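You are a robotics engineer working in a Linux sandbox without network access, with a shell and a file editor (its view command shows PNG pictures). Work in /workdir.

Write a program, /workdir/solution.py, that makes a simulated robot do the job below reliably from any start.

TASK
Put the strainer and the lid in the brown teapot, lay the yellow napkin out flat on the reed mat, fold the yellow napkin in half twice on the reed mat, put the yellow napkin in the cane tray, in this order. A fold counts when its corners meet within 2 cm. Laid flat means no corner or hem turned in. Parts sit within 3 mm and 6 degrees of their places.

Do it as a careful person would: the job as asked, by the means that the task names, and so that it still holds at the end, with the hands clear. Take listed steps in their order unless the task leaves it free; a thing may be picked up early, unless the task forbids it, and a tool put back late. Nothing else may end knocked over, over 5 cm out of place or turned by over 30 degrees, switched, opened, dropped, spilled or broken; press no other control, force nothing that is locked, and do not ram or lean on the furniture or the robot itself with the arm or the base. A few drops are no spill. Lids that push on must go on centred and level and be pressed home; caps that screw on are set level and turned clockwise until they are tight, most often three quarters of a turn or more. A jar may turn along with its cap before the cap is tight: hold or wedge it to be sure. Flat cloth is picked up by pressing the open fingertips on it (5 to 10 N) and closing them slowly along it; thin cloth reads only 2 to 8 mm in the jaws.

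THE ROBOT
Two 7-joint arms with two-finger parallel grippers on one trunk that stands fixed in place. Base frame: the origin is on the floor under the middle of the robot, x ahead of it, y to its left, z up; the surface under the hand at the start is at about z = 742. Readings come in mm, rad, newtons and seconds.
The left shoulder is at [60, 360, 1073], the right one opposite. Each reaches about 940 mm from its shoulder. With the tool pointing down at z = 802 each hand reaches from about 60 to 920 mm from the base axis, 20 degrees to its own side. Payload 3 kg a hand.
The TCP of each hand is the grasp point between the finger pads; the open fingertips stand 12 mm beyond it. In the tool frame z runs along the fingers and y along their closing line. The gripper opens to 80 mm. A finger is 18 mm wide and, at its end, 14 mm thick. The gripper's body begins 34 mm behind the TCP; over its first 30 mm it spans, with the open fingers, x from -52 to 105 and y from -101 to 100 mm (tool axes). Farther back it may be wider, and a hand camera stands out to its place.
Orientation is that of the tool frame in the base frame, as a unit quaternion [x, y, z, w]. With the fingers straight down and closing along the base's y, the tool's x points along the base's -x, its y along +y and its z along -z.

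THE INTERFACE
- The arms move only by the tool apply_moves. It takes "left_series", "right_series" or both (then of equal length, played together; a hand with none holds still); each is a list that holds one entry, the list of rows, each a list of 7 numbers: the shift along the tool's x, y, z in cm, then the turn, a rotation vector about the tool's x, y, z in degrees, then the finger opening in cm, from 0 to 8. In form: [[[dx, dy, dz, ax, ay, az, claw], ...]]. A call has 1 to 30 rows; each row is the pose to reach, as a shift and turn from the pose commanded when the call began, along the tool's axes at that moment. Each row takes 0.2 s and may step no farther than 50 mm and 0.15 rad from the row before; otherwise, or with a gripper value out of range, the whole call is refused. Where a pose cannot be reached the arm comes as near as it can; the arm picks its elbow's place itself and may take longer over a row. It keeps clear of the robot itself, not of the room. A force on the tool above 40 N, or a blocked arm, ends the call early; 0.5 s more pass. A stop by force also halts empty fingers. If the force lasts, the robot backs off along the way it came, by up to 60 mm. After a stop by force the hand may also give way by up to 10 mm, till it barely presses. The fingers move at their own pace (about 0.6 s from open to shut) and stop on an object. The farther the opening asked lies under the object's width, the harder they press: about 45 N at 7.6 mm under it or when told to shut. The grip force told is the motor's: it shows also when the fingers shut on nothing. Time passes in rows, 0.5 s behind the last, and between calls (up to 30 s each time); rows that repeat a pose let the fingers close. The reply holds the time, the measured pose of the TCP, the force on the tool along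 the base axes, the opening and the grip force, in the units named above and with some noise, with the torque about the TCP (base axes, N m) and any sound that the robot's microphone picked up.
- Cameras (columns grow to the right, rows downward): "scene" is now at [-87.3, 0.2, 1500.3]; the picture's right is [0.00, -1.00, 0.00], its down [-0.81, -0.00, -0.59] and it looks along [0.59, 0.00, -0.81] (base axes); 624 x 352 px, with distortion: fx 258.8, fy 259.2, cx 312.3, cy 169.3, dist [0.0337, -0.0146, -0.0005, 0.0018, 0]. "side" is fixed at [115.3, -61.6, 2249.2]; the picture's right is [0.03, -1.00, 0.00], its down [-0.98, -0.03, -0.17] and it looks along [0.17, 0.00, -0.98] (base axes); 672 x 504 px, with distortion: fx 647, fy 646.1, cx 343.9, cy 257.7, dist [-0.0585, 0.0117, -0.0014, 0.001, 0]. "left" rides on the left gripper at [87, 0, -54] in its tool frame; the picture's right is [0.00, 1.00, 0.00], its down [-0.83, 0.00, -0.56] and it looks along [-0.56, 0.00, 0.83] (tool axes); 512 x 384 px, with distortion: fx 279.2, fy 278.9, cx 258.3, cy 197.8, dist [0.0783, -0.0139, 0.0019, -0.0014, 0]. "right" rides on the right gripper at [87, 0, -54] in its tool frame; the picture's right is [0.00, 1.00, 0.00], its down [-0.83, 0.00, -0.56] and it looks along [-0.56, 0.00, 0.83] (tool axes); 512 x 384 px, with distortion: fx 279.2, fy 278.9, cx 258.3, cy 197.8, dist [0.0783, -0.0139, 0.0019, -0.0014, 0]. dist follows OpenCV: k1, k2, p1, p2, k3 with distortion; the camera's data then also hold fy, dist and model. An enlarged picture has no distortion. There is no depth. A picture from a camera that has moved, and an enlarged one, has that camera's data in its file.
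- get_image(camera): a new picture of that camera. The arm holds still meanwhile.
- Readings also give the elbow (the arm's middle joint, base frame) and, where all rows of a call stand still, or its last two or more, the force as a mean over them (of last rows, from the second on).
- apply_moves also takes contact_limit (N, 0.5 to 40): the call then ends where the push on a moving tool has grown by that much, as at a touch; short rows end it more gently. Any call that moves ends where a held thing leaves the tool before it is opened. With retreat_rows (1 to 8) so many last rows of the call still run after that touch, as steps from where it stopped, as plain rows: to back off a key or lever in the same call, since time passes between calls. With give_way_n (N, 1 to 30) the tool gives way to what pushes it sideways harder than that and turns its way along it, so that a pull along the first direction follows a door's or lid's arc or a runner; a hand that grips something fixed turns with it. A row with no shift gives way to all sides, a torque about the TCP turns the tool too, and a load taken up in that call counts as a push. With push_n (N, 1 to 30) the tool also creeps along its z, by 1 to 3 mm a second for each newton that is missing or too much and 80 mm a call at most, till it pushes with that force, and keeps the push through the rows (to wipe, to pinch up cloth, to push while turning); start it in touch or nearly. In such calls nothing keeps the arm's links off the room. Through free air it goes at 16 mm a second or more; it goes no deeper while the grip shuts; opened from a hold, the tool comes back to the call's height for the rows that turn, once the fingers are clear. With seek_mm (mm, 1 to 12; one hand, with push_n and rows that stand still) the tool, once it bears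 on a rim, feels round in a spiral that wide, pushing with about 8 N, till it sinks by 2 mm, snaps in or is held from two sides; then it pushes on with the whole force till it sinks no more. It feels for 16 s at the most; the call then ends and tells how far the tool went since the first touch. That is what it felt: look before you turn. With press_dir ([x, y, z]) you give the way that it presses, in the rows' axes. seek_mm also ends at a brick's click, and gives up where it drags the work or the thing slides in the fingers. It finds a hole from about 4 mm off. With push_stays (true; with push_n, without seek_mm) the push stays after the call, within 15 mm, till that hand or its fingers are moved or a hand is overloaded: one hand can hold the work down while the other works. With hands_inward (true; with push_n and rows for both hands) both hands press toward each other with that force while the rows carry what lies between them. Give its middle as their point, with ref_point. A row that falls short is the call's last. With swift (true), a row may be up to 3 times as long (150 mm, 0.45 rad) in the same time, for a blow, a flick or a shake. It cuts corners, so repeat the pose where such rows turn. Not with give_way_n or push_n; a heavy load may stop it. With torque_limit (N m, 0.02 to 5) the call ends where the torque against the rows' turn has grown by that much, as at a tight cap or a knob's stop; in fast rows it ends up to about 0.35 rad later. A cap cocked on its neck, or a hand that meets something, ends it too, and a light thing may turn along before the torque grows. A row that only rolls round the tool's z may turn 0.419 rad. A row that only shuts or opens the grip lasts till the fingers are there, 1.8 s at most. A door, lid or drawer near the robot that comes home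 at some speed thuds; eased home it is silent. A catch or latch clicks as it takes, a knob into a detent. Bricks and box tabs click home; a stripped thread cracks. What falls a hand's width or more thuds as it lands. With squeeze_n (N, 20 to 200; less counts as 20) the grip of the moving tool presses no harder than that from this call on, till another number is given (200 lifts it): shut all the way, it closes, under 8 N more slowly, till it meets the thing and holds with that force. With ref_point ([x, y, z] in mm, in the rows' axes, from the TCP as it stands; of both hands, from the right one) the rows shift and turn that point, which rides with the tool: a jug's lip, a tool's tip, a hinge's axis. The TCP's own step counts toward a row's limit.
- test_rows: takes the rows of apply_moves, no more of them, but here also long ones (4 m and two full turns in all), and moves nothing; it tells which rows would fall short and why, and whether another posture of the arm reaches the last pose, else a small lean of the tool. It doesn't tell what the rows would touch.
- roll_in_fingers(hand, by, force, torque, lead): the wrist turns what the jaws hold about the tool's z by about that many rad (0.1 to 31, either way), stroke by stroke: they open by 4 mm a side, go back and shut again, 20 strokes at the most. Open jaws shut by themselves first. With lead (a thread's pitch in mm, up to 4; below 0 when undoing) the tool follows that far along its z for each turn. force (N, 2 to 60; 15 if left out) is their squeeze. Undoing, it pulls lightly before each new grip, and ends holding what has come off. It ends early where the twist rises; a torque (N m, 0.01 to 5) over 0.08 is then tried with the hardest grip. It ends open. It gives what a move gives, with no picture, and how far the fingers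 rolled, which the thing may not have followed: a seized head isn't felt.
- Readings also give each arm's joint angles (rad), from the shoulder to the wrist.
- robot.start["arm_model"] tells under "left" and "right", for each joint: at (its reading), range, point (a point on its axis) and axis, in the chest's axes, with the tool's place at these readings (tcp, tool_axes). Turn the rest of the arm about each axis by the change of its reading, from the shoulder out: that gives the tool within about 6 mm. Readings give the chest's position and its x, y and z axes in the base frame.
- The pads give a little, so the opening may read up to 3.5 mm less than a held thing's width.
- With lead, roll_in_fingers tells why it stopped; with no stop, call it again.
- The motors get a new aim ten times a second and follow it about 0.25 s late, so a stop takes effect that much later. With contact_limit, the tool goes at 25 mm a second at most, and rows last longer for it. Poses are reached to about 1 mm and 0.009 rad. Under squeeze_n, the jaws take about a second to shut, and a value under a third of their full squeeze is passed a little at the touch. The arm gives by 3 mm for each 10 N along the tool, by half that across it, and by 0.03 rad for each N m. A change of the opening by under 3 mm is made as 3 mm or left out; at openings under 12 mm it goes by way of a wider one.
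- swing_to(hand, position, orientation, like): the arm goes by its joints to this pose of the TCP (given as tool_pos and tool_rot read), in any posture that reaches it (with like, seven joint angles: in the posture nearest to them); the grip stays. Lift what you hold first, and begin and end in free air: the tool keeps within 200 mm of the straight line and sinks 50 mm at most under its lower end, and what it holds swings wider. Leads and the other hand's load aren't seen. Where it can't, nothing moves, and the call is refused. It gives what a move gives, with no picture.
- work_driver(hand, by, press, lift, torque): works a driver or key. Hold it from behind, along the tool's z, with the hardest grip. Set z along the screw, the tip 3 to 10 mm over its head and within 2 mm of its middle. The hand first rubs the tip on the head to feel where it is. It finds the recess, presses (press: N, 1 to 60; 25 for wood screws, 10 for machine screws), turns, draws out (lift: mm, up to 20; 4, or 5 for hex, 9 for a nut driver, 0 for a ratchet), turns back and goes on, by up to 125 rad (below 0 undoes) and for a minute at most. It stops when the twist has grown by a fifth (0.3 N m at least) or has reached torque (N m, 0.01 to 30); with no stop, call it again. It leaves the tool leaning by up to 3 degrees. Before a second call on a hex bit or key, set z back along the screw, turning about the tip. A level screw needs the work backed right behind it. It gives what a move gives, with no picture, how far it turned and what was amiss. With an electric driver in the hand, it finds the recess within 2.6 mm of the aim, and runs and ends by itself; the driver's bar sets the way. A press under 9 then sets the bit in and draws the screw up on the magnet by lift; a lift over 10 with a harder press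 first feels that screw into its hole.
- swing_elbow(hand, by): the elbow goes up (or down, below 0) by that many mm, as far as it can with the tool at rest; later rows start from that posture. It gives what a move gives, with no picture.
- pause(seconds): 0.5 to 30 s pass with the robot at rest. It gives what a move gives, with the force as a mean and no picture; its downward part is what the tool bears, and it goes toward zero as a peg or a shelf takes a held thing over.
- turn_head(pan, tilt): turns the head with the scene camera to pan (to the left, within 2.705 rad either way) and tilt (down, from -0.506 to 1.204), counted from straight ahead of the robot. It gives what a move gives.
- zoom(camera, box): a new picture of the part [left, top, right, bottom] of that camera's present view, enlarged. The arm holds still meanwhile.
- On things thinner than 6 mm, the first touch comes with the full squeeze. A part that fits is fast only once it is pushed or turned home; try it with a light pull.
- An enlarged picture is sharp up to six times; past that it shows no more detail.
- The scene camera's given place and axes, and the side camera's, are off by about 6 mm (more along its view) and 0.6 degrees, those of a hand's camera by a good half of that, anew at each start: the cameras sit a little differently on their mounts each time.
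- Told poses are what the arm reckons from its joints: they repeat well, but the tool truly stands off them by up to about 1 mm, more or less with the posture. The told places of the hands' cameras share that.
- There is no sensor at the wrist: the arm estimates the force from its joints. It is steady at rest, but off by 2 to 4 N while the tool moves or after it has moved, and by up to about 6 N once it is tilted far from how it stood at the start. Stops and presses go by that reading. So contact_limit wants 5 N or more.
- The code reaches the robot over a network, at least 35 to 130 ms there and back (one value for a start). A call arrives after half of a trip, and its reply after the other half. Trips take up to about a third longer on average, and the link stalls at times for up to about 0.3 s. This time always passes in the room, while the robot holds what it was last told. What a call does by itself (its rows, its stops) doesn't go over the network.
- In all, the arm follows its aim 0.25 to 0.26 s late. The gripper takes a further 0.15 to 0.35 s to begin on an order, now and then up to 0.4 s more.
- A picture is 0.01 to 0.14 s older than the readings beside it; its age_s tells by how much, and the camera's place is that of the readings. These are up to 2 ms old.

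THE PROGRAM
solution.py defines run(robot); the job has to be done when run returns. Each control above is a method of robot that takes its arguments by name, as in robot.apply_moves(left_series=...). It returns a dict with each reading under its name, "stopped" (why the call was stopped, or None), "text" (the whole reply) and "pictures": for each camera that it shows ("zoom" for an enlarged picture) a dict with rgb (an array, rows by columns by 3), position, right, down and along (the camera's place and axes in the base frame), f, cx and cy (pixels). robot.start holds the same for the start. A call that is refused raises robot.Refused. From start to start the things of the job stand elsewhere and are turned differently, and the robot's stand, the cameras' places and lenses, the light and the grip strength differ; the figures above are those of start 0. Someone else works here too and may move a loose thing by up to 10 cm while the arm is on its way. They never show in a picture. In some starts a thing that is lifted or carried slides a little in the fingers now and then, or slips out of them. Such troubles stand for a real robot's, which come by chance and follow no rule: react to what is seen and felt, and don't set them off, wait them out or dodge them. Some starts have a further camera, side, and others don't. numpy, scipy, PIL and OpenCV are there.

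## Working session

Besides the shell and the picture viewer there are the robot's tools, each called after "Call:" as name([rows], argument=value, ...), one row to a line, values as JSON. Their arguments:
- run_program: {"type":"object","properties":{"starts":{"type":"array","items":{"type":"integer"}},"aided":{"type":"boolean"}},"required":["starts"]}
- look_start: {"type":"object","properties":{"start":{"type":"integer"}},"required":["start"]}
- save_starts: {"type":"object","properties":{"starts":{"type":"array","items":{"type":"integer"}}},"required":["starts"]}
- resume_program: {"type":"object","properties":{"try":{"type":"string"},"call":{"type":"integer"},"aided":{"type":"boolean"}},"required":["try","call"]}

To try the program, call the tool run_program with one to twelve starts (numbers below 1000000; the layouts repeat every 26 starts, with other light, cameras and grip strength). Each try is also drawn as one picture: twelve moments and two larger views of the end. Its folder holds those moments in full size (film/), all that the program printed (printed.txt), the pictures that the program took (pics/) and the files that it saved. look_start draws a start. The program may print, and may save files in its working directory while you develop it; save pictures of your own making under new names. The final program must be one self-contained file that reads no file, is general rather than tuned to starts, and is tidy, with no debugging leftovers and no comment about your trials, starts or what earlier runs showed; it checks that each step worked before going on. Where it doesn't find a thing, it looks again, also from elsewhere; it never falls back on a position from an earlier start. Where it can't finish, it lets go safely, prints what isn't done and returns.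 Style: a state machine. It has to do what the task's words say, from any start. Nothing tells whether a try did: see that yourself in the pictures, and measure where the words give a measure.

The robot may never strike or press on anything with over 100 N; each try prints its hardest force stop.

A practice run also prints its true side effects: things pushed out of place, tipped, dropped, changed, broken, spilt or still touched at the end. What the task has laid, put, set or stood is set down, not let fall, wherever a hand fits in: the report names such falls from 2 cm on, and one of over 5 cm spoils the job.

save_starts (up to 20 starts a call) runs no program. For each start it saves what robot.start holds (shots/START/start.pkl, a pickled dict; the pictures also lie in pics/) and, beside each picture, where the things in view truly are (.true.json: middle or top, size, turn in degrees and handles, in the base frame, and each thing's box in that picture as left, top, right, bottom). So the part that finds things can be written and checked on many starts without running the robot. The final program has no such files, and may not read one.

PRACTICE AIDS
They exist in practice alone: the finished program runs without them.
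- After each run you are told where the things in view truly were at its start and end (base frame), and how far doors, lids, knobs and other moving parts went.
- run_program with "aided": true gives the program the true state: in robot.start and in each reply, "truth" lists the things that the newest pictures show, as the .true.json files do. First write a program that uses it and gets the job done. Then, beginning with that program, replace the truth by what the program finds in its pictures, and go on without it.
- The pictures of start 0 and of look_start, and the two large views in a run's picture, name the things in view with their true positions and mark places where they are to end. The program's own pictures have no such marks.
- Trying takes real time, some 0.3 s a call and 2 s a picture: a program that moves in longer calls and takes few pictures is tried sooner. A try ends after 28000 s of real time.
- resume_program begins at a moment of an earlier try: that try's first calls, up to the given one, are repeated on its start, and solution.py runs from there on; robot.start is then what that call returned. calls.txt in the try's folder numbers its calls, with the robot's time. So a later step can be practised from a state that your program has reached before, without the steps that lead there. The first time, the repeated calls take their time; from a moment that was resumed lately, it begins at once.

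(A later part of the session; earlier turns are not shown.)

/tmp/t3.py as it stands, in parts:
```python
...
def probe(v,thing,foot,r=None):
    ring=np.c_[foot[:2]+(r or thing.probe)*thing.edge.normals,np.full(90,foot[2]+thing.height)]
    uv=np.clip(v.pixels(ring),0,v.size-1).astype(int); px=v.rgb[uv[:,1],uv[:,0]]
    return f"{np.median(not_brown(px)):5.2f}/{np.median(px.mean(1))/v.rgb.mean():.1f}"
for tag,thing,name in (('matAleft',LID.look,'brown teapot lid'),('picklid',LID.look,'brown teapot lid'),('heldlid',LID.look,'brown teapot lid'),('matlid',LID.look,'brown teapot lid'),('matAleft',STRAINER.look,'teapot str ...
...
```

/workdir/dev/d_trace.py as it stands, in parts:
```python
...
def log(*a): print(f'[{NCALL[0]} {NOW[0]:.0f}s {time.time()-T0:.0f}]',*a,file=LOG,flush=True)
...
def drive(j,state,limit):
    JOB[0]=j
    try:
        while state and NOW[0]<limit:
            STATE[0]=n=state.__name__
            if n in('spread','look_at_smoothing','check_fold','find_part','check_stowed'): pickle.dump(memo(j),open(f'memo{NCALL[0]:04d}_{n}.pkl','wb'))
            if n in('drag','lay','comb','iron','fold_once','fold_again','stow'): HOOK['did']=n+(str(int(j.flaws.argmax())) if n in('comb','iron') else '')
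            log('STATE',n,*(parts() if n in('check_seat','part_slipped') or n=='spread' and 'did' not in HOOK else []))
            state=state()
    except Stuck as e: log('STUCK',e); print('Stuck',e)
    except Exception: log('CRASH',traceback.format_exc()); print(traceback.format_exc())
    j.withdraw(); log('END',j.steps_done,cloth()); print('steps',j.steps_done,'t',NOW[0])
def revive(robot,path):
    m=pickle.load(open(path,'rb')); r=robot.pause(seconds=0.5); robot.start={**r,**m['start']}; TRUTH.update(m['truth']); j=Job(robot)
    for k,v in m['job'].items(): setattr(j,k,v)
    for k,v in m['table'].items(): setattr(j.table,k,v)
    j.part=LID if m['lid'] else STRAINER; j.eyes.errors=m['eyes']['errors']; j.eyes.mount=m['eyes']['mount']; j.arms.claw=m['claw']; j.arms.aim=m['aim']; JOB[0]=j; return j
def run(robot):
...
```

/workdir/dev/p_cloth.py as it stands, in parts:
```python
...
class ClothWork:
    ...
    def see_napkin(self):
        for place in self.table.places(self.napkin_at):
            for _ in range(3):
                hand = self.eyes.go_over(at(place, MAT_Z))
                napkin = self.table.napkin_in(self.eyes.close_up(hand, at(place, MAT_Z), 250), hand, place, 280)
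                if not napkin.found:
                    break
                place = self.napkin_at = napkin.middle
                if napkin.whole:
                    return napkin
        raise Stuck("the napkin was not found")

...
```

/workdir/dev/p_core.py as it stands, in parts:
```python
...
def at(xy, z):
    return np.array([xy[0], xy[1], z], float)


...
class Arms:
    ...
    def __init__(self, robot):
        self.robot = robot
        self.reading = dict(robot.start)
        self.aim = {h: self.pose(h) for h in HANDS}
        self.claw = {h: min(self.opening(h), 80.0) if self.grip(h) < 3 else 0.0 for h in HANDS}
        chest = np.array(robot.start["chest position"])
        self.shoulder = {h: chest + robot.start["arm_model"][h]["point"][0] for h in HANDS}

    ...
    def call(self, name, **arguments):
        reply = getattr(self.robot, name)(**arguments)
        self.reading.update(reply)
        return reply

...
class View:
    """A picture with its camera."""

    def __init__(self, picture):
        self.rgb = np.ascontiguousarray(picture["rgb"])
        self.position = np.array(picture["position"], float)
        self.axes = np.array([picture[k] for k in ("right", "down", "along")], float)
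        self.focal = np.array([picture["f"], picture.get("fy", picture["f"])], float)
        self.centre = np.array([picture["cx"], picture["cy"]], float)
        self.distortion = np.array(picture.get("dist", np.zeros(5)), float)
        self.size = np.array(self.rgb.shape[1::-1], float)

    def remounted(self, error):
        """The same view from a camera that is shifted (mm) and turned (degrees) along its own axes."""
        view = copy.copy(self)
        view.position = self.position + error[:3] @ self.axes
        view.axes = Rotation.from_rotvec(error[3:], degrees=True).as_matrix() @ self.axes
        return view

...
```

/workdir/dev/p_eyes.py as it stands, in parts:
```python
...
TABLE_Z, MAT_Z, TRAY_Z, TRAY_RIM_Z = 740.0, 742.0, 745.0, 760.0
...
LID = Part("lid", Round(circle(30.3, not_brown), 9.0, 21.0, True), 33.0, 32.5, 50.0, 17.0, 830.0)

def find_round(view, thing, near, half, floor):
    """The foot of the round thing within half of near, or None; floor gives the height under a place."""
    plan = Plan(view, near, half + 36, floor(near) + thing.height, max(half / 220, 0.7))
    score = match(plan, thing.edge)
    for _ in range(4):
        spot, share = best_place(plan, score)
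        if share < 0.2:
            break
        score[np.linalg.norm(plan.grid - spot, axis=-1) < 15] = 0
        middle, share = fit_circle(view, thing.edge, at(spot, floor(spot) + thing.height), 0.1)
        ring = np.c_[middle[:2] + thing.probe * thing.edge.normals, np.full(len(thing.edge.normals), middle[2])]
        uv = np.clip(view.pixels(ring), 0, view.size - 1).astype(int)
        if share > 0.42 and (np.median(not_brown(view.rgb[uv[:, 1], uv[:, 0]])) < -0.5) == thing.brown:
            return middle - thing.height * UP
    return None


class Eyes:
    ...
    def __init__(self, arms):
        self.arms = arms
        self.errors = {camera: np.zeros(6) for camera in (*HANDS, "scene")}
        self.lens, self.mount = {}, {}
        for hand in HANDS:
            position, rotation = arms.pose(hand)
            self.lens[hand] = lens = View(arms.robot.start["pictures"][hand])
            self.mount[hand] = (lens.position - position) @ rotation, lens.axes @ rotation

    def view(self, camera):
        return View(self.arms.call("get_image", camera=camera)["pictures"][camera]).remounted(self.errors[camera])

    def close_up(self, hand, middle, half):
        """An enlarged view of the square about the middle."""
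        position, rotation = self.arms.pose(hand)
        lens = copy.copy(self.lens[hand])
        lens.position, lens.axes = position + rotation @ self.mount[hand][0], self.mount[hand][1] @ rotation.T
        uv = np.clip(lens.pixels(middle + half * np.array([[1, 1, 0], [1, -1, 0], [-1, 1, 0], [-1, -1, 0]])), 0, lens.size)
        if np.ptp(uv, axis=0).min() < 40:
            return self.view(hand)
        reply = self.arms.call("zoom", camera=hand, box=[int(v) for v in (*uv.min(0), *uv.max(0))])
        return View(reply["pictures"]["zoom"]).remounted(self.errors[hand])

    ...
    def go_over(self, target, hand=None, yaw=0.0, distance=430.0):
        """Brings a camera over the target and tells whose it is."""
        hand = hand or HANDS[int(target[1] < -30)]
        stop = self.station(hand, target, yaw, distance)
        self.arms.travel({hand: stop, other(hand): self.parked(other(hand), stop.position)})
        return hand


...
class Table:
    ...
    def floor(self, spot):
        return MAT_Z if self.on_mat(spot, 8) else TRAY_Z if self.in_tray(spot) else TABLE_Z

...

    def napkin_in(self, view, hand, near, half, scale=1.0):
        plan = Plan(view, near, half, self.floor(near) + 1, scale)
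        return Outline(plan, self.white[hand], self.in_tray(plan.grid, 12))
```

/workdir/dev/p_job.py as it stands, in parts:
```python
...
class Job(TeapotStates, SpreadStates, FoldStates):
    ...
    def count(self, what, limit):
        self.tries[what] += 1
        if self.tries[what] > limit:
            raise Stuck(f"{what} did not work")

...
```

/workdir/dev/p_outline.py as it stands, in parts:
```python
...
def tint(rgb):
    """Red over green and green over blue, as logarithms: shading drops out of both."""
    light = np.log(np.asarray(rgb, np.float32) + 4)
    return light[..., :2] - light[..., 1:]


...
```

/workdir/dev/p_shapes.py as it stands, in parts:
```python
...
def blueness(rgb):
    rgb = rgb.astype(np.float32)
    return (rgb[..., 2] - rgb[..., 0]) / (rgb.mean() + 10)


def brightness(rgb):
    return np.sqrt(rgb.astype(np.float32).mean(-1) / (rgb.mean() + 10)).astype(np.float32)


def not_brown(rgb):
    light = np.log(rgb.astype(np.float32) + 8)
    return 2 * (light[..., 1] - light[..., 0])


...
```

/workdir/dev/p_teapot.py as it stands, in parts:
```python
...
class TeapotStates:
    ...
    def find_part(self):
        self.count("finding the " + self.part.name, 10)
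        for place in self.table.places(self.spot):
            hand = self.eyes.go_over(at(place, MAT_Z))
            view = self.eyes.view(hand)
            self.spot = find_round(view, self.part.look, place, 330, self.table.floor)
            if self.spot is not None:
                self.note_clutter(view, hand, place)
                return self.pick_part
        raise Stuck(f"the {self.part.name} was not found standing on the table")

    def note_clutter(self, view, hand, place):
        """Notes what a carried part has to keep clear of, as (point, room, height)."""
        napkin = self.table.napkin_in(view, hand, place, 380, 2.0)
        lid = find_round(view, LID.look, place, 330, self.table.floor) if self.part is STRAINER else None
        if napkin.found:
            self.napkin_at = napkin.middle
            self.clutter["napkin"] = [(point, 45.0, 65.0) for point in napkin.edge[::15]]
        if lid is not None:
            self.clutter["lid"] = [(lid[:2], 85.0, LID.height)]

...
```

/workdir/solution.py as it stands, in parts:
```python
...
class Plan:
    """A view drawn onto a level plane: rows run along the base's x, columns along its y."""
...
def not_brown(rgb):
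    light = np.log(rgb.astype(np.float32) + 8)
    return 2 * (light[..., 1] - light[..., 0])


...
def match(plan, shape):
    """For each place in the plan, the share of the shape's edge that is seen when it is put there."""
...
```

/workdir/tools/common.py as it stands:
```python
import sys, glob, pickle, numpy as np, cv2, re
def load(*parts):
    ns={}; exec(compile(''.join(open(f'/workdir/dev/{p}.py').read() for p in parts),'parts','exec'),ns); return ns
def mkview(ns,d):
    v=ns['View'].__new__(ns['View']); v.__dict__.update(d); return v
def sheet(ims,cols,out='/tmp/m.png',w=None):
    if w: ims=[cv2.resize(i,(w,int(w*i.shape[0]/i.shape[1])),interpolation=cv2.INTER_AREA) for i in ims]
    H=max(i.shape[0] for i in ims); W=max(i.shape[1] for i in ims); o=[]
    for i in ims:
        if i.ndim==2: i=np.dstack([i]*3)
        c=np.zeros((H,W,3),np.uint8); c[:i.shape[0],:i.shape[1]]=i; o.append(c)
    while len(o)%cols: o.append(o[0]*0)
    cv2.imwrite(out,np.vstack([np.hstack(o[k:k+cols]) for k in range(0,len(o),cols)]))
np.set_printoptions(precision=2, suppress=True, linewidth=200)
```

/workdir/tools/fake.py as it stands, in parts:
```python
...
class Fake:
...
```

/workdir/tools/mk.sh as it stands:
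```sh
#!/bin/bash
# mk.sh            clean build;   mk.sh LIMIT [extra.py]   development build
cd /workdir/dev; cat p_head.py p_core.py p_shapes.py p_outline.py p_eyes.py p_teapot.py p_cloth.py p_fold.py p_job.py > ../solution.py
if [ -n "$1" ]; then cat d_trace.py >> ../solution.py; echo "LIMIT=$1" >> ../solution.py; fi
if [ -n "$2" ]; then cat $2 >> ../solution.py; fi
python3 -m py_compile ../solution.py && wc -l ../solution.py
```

View /tmp/m.png

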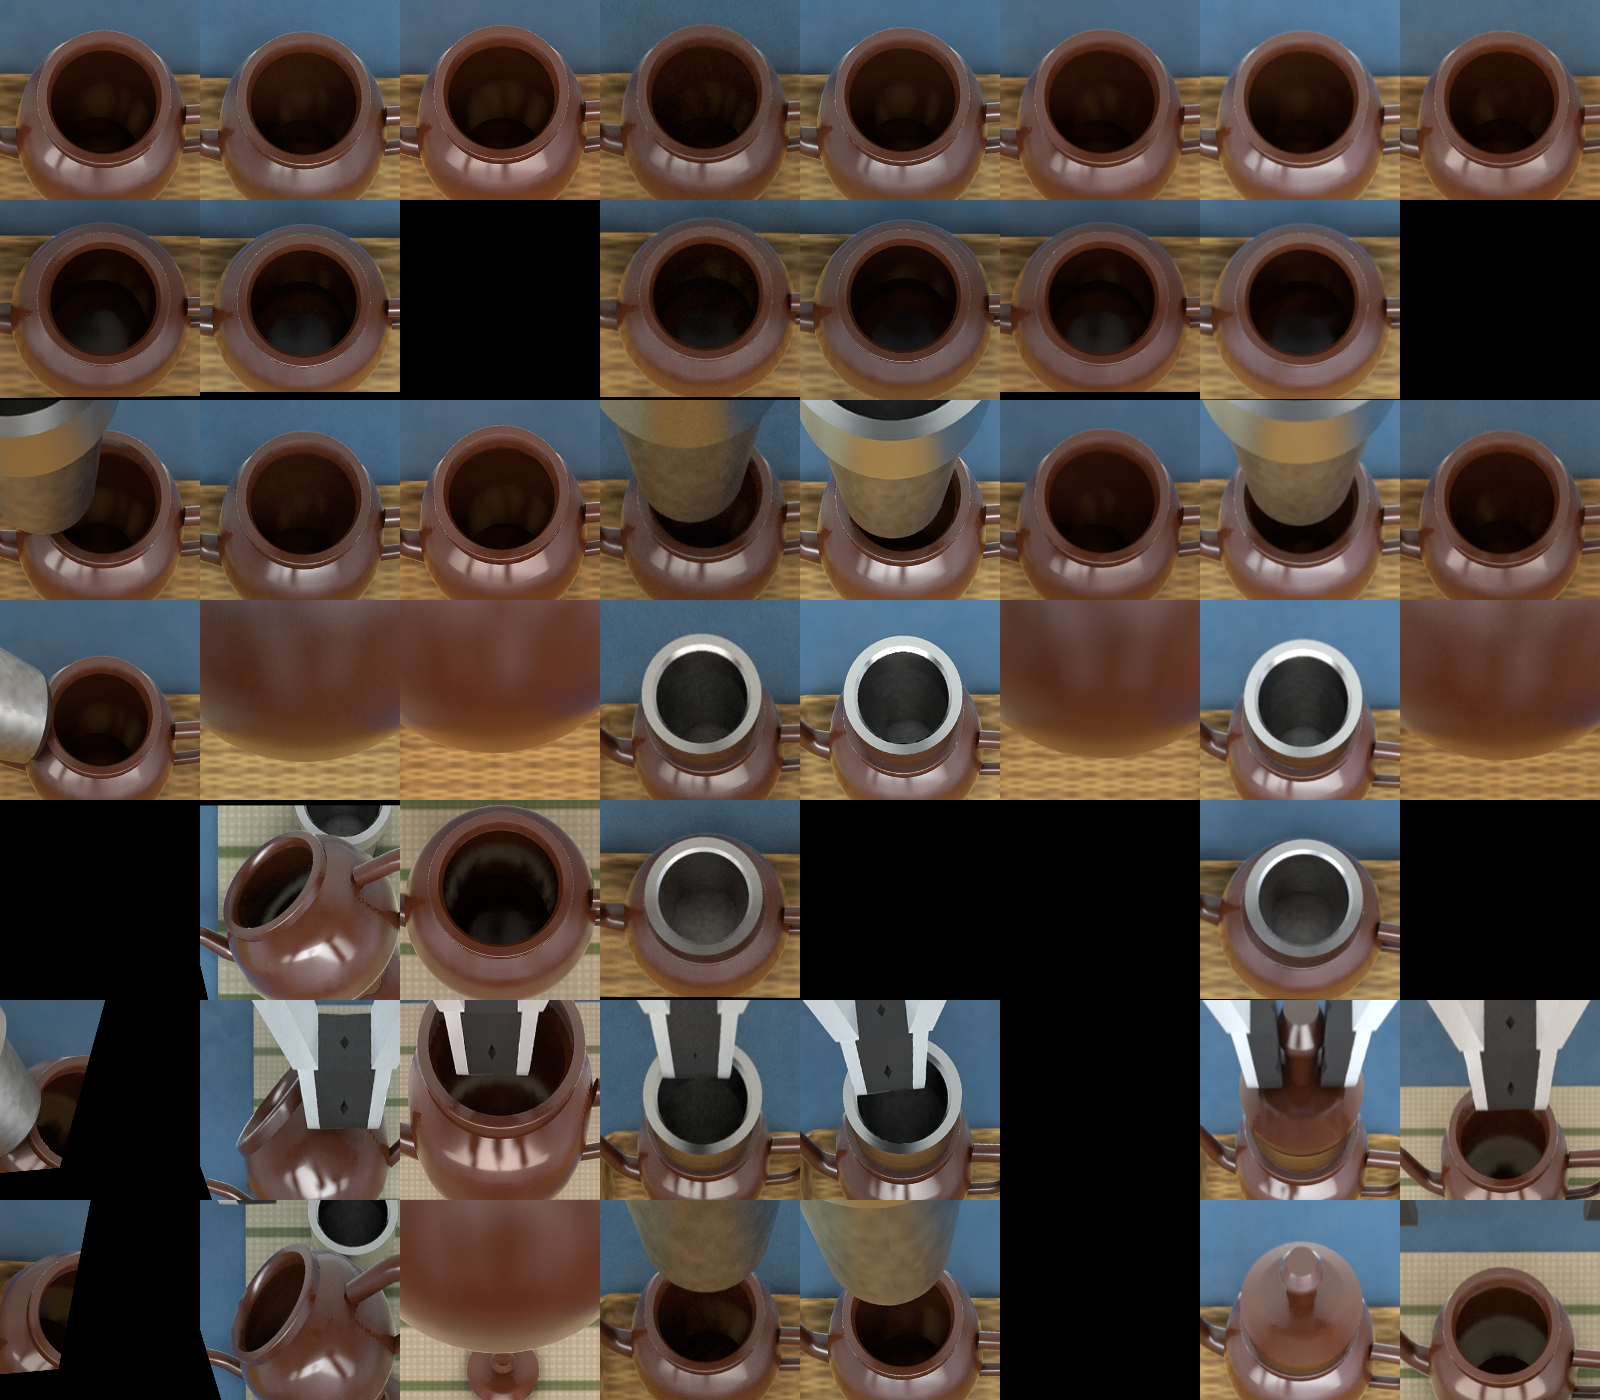

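```bash
cd /workdir; python3 - <<'E'
import re
p='dev/p_eyes.py'; s=open(p).read()
s=s.replace('''def find_round(view, thing, near, half, floor):
    """The foot of the round thing within half of near, or None; floor gives the height under a place."""
    plan = Plan(view, near, half + 36, floor(near) + thing.height, max(half / 220, 0.7))
    score = match(plan, thing.edge)
''','''def find_round(view, thing, near, half, floor, apart_from=None):
    """The foot of the round thing within half of near, or None; floor gives the height under a place."""
    plan = Plan(view, near, half + 36, floor(near) + thing.height, max(half / 220, 0.7))
    score = match(plan, thing.edge)
    if apart_from is not None:
        score[np.linalg.norm(plan.grid - apart_from, axis=-1) < 70] = 0
''')
s=s.replace("(np.median(not_brown(view.rgb[uv[:, 1], uv[:, 0]])) < -0.5) == thing.brown","(np.percentile(not_brown(view.rgb[uv[:, 1], uv[:, 0]]), 30) < -0.3) == thing.brown")
open(p,'w').write(s)
p='dev/p_teapot.py'; s=open(p).read()
s=s.replace("self.spot = find_round(view, self.part.look, place, 330, self.table.floor)","self.spot = find_round(view, self.part.look, place, 330, self.table.floor, self.table.pot)")
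s=s.replace("lid = find_round(view, LID.look, place, 330, self.table.floor) if","lid = find_round(view, LID.look, place, 330, self.table.floor, self.table.pot) if")
open(p,'w').write(s)
E
sed -i 's/np.median(not_brown(px))/np.percentile(not_brown(px),30)/' /tmp/t3.py; python3 /tmp/t3.py; python3 /tmp/t1.py | grep -E "pick|held|mat(ner|lid)|runs" | paste - - - - - - -
cat > /tmp/t4.py <<'E'
import sys; sys.path.insert(0,'/workdir/tools')
from common import *
import os, json, time
from fake import Fake
ns={}; os.makedirs('/tmp/fk_start0',exist_ok=True); os.chdir('/tmp/fk_start0'); open('log.txt','w')
exec(compile(open('/workdir/solution.py').read(),'solution.py','exec'),ns)
for st in sys.argv[1:]:
  for f in sorted(glob.glob(f'/workdir/runs/009_start{st}/look*.pkl')):
    d=pickle.load(open(f,'rb')); fk=Fake(int(st),[f]); j=ns['Job'](ns['Spy'](fk)); ns['JOB'][0]=j
    mat=np.array(d['mat']['top'][:2]); t=j.table; t.mat=mat; t.tray=mat+(-18,-350); t.pot=mat+(105,-350); t.white={h:d['white'] for h in('left','right')}
    t.find_tray=lambda:None
    j.napkin_at=d['c']; j.held=[np.array([0,0.])]; j.steps_done=2
    state=j.spread; seq=[]; t0=time.time()
    try:
        for k in range(5):
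            seq.append(state.__name__); state=state()
            if state is None: break
    except ns['Stuck'] as e: seq.append(str(e))
    print(f[-24:],d['truth']['lies_open'],seq,round(time.time()-t0,1))
E
tools/mk.sh 600; python3 /tmp/t4.py 3 19
```

```text
matAleft   apot lid -0.55/0.9 -0.46/0.6 -0.63/0.6 -0.04/0.6 -0.79/0.6 -0.42/0.5 -0.67/0.6 -0.62/0.6
picklid    apot lid -0.82/0.9 -0.39/0.8 -0.61/0.8 -0.62/0.8 -0.89/0.8 -0.66/0.8 -0.61/0.9 -0.76/0.8
heldlid    apot lid -0.90/0.8 -0.22/0.6 -0.82/0.6 -0.61/0.6 -1.11/0.5 -0.55/0.5 -0.40/0.6 -0.89/0.5
matlid     apot lid -0.75/0.9 -1.05/0.7 -1.07/0.7 -0.73/0.6 -0.76/0.8 -1.26/0.6 -0.64/0.6 -1.07/0.7
matAleft   strainer -0.02/1.5  0.12/1.2  0.05/1.3 -0.04/1.1 -0.13/1.3  0.00/1.4 -0.05/1.4  0.00/0.4
pickner    strainer -0.02/1.8  0.12/1.6  0.05/1.8 -0.04/1.8 -0.19/1.1 -0.01/1.8 -0.09/1.4  0.00/1.8
heldner    strainer -0.02/1.3  0.12/1.2  0.05/1.3 -0.04/1.2 -0.16/1.1 -0.01/1.4 -0.08/1.0  0.00/1.2
matner     strainer -0.05/1.4  0.04/1.4 -0.14/1.6 -0.04/1.2  0.05/1.2 -0.08/1.3  0.04/1.3 -0.11/1.4
donener    strainer -0.09/1.4 -0.50/0.9 -0.21/1.1 -0.05/1.7  0.05/1.8 -0.57/1.0  0.04/1.9 -0.62/1.1
tray       n teapot -0.90/0.6 -0.79/0.5 -1.00/0.7 -0.77/0.6 -0.79/0.6 -0.72/0.6 -0.56/0.6 -0.75/0.7
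pot        n teapot -0.97/0.8 -0.93/0.8 -1.17/0.8 -1.11/0.7 -0.87/0.8 -0.87/0.9 -0.62/1.0 -0.78/1.0
potwithner n teapot -1.03/0.7 -0.97/0.8 -0.20/1.3 -1.10/0.8 -1.03/0.7 -0.97/0.8 -0.79/0.9 -1.01/0.6
abovener   n teapot -0.94/0.7 -0.79/0.8 -0.99/0.8 -1.04/0.8 -0.68/0.8 -0.86/0.9 -0.75/0.8 -0.83/0.9
runs/016_start0	   pickner     strainer: [-1.27  1.28]	   heldner     strainer: [-0.22  0.16]	   matner      strainer: [-2.27  0.67]	   picklid     lid: [0.96 1.03]	   heldlid     lid: None	   matlid      lid: [0.93 0.7 ]
runs/016_start11	   pickner     strainer: [-1.06  1.32]	   heldner     strainer: [0.54 1.27]	   matner      strainer: [-0.68 -0.29]	   picklid     lid: [1.79 0.05]	   heldlid     lid: None	   matlid      lid: None
runs/016_start12	   pickner     strainer: [-1.61 -0.58]	   heldner     strainer: [-0.54 -0.64]	   matner      strainer: [1.19 1.19]	   picklid     lid: [-0.64 -0.69]	   heldlid     lid: [-1.51 -0.29]	   matlid      lid: None
runs/016_start14	   pickner     strainer: [-1.05  1.67]	   heldner     strainer: [1.04 1.07]	   matner      strainer: [0.76 0.37]	   picklid     lid: [-0.69  0.51]	   heldlid     lid: [-1.03  0.99]	   matlid      lid: [ 1.83 -0.27]
runs/016_start15	   pickner     strainer: [-0.78 -1.4 ]	   heldner     strainer: [-1.19 -0.73]	   matner      strainer: [-1.07  1.11]	   picklid     lid: [ 1.59 -0.63]	   heldlid     lid: [ 1.04 -0.4 ]	   matlid      lid: [1.43 2.46]
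runs/016_start2	   pickner     strainer: [-1.19  1.04]	   heldner     strainer: [0.89 1.07]	   matner      strainer: [-2.16  1.6 ]	   picklid     lid: [-1.24 -1.55]	   heldlid     lid: [-1.41 -2.22]	   matlid      lid: None
runs/016_start25	   pickner     strainer: [ 0.59 -2.83]	   heldner     strainer: [ 0.15 -3.15]	   matner      strainer: [-0.68  1.  ]	   picklid     lid: [ 1.04 -2.15]	   heldlid     lid: [ 0.91 -2.9 ]	   matlid      lid: [0.28 1.01]
runs/016_start5	   pickner     strainer: [-2.56 -0.32]	   heldner     strainer: [-0.2   0.15]	   matner      strainer: [-0.97  0.55]	   picklid     lid: [-0.83 -0.13]	   heldlid     lid: [-1.13 -0.85]	   matlid      lid: [ 63.2  -68.61]
1505 ../solution.py
s/009_start3/look002.pkl 0.23 ['spread', 'drag', 'spread', 'drag', 'spread'] 0.6
s/009_start3/look013.pkl 0.29 ['spread', 'lay', 'spread', 'lay', 'spread'] 0.7
s/009_start3/look024.pkl 0.41 ['spread', 'lay', 'spread', 'lay', 'spread'] 0.6
s/009_start3/look035.pkl 0.79 ['spread', 'lay', 'spread', 'lay', 'spread'] 0.7
s/009_start3/look046.pkl 0.94 ['spread', 'smooth', 'comb', 'look_at_smoothing', 'smooth'] 0.2
s/009_start3/look064.pkl 0.99 ['spread', 'smooth', 'fold_once', 'look_at_smoothing', 'smooth'] 1.2
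s/009_start3/look076.pkl 0.47 ['spread', 'lay', 'spread', 'lay', 'spread'] 0.9
s/009_start3/look086.pkl 0.45 ['spread', 'lay', 'spread', 'lay', 'spread'] 0.7
/009_start19/look002.pkl 0.27 ['spread', 'lay', 'spread', 'drag', 'spread'] 0.8
/009_start19/look013.pkl 0.36 ['spread', 'lay', 'spread', 'lay', 'spread'] 0.8
/009_start19/look024.pkl 0.75 ['spread', 'lay', 'spread', 'lay', 'spread'] 0.8
/009_start19/look033.pkl 0.71 ['spread', 'lay', 'spread', 'lay', 'spread'] 0.7
/009_start19/look044.pkl 0.9 ['spread', 'smooth', 'comb', 'look_at_smoothing', 'smooth'] 0.3
/009_start19/look053.pkl 0.92 ['spread', 'smooth', 'comb', 'look_at_smoothing', 'smooth'] 0.2
/009_start19/look060.pkl 0.8 ['spread', 'lay', 'spread', 'lay', 'spread'] 0.8
/009_start19/look066.pkl 0.84 ['spread', 'smooth', 'comb', 'look_at_smoothing', 'smooth'] 0.2
/009_start19/look078.pkl 0.42 ['spread', 'lay', 'spread', 'lay', 'spread'] 0.7
/009_start19/look091.pkl 0.42 ['spread', 'lay', 'spread', 'lay', 'spread'] 0.9
```

```bash
cd /workdir; cat > /tmp/t5.py <<'E'
import sys; sys.path.insert(0,'/workdir/tools')
from common import *
ns=load('p_head','p_core','p_shapes','p_outline','p_eyes'); globals().update(ns)
W=[]
for f in sorted(glob.glob('runs/016*/shot*_matA*.pkl')):
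    d=pickle.load(open(f,'rb')); v=View(d['pic']); pl=Plan(v,np.array(d['truth']['reed mat']['top']),200,742,4.); W.append(np.median(tint(pl.rgb[pl.seen]),0))
print(np.array(W).T, np.mean(W,0))
E
python3 /tmp/t5.py; grep -n "white" dev/p_*.py dev/d_trace.py | cut -c1-220
```

```text
[[ 0.04  0.06 -0.03  0.01  0.01  0.1   0.05  0.04  0.1   0.    0.03  0.07  0.06  0.01  0.03  0.08]
 [ 0.18  0.19  0.13  0.15  0.15  0.2   0.21  0.2   0.2   0.15  0.16  0.18  0.16  0.14  0.18  0.2 ]] [0.04 0.17]
dev/p_eyes.py:98:        self.tray_yaw, self.white = 0.0, {}
dev/p_eyes.py:118:                    self.white[hand] = np.median(tint(plan.rgb[plan.seen]), 0)
dev/p_eyes.py:164:        return Outline(plan, self.white[hand], self.in_tray(plan.grid, 12))
dev/p_fold.py:96:            yellow = (tint(view.rgb[uv[:, 1], uv[:, 0]]) - self.table.white["right"])[:, 1]
dev/p_outline.py:42:    def __init__(self, plan, white, on_cane):
dev/p_outline.py:44:        red, yellow = np.moveaxis(cv2.GaussianBlur(tint(plan.rgb), (0, 0), 0.7) - white, -1, 0)
dev/d_trace.py:40:    pickle.dump(dict(view=view.__dict__,truth=dict(TRUTH),state=STATE[0],mat=t.mat,tray=t.tray,tray_yaw=t.tray_yaw,white=t.white,**more),open(f'v{NCALL[0]:04d}_{STATE[0]}_{tag}.pkl','wb'))
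dev/d_trace.py:59:def memo(j): return dict(job={k:getattr(j,k) for k in MEMO},lid=j.part is LID,table={k:getattr(j.table,k) for k in('mat','tray','pot','tray_yaw','white')},eyes=dict(errors=j.eyes.errors,mount=j.eyes.mou
```

```bash
cd /workdir; python3 - <<'E'
def sub(p,*pairs):
    s=open(p).read()
    for a,b in pairs:
        assert s.count(a)==1,(p,a,s.count(a)); s=s.replace(a,b)
    open(p,'w').write(s)
sub('dev/p_core.py',('''    def remounted(self, error):
        """The same view from a camera that is shifted (mm) and turned (degrees) along its own axes."""
        view = copy.copy(self)
''','''    def remounted(self, error):
        """The same view from a camera that is shifted (mm) and turned (degrees) along its own axes."""
        view = copy.copy(self)
'''),('''    def __init__(self, picture):
        self.rgb = np.ascontiguousarray(picture["rgb"])
''','''    def __init__(self, picture, gain=1.0):
        self.rgb = np.ascontiguousarray(picture["rgb"] * gain, np.float32)
'''))
sub('dev/p_shapes.py',('''    rgb = rgb.astype(np.float32)
    return (rgb''','''    return (rgb'''),("np.sqrt(rgb.astype(np.float32).mean(-1) / (rgb.mean() + 10)).astype(np.float32)","np.sqrt(rgb.mean(-1) / (rgb.mean() + 10))"),("np.log(rgb.astype(np.float32) + 8)","np.log(rgb + 8)"))
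sub('dev/p_outline.py',("np.log(np.asarray(rgb, np.float32) + 4)","np.log(rgb + 4)"),("plan, white, on_cane","plan, on_cane"),(" - white, -1, 0)",", -1, 0)"))
sub('dev/p_eyes.py',("30) < -0.3)","30) < -0.2)"),("        self.lens, self.mount = {}, {}\n","        self.gains = {camera: np.ones(3) for camera in self.errors}  # they make the mat look grey\n        self.lens, self.mount = {}, {}\n"),
('''        return View(self.arms.call("get_image", camera=camera)["pictures"][camera]).remounted(self.errors[camera])''','''        picture = self.arms.call("get_image", camera=camera)["pictures"][camera]
        return View(picture, self.gains[camera]).remounted(self.errors[camera])'''),
('''View(reply["pictures"]["zoom"]).remounted''','''View(reply["pictures"]["zoom"], self.gains[hand]).remounted'''),
("self.tray_yaw, self.white = 0.0, {}","self.tray_yaw = 0.0"),
('''                    self.white[hand] = np.median(tint(plan.rgb[plan.seen]), 0)
''','''                    red, yellow = np.median(tint(plan.rgb[plan.seen]), 0)
                    self.eyes.gains[hand] = np.exp([-red, 0.0, yellow])
'''),("def napkin_in(self, view, hand, near","def napkin_in(self, view, near"),("plan, self.white[hand], self","plan, self"))
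sub('dev/p_fold.py',('(tint(view.rgb[uv[:, 1], uv[:, 0]]) - self.table.white["right"])[:, 1]','tint(view.rgb[uv[:, 1], uv[:, 0]])[:, 1]'))
sub('dev/p_cloth.py',("250), hand, place, 280)","250), place, 280)"))
sub('dev/p_teapot.py',("self.note_clutter(view, hand, place)","self.note_clutter(view, place)"),("note_clutter(self, view, hand, place)","note_clutter(self, view, place)"),("napkin_in(view, hand, place","napkin_in(view, place"),('''            hand = self.eyes.go_over(at(place, MAT_Z))
            view = self.eyes.view(hand)
''','''            view = self.eyes.view(self.eyes.go_over(at(place, MAT_Z)))
'''))
sub('dev/d_trace.py',("view=view.__dict__,","view={**view.__dict__,'rgb':view.rgb.astype(np.float16)},"),("white=t.white,","pot=t.pot,"),(",'white')",")"),("eyes=dict(errors=j.eyes.errors,","eyes=dict(errors=j.eyes.errors,gains=j.eyes.gains,"),("j.eyes.errors=m['eyes']['errors'];","j.eyes.errors=m['eyes']['errors']; j.eyes.gains=m['eyes']['gains'];"),
("while state and NOW[0]<limit:","while state and NOW[0]<limit and state.__name__!=HOOK.get('until'):"))
sub('tools/common.py',("v.__dict__.update(d); return v","v.__dict__.update(d); v.rgb=v.rgb.astype(np.float32); return v"))
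E
cat > /workdir/tools/sub.py <<'E'
def sub(p,*pairs):
    p=f'/workdir/dev/{p}.py'; s=open(p).read()
    for a,b in pairs:
        assert s.count(a)==1,(p,a,s.count(a)); s=s.replace(a,b)
    open(p,'w').write(s)
E
python3 -c "import numpy; print(numpy.__version__)"; python3 /tmp/t1.py | grep -E "pick|tray|runs" | paste - - - - | cut -c1-200
echo "HOOK['until']='spread'" > dev/x_until.py; tools/mk.sh 420 x_until.py
```

```text
2.3.5
runs/016_start0	   tray        ring: None | mouth: [-0.86 -2.45] | lid: None | 	   pickner     strainer: [-1.27  1.28]	   picklid     lid: [0.96 1.03]
runs/016_start11	   tray        ring: None | mouth: [-1.7  -2.26] | lid: None | 	   pickner     strainer: [-1.06  1.32]	   picklid     lid: [1.79 0.05]
runs/016_start12	   tray        ring: None | mouth: [ 0.58 -0.83] | lid: None | 	   pickner     strainer: [-1.61 -0.58]	   picklid     lid: [-0.64 -0.69]
runs/016_start14	   tray        ring: None | mouth: [ 1.26 -2.51] | lid: None | 	   pickner     strainer: [-1.05  1.67]	   picklid     lid: [-0.69  0.51]
runs/016_start15	   tray        ring: None | mouth: [ 0.01 -2.84] | lid: None | 	   pickner     strainer: [-0.78 -1.4 ]	   picklid     lid: [ 1.59 -0.63]
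runs/016_start2	   tray        ring: None | mouth: [-0.73 -1.35] | lid: None | 	   pickner     strainer: [-1.19  1.04]	   picklid     lid: [-1.24 -1.55]
runs/016_start25	   tray        ring: None | mouth: [-1.65 -1.18] | lid: None | 	   pickner     strainer: [ 0.59 -2.83]	   picklid     lid: [ 1.04 -2.15]
runs/016_start5	   tray        ring: None | mouth: [-1.88 -1.83] | lid: None | 	   pickner     strainer: [-2.56 -0.32]	   picklid     lid: [-0.83 -0.13]
1507 ../solution.py
```

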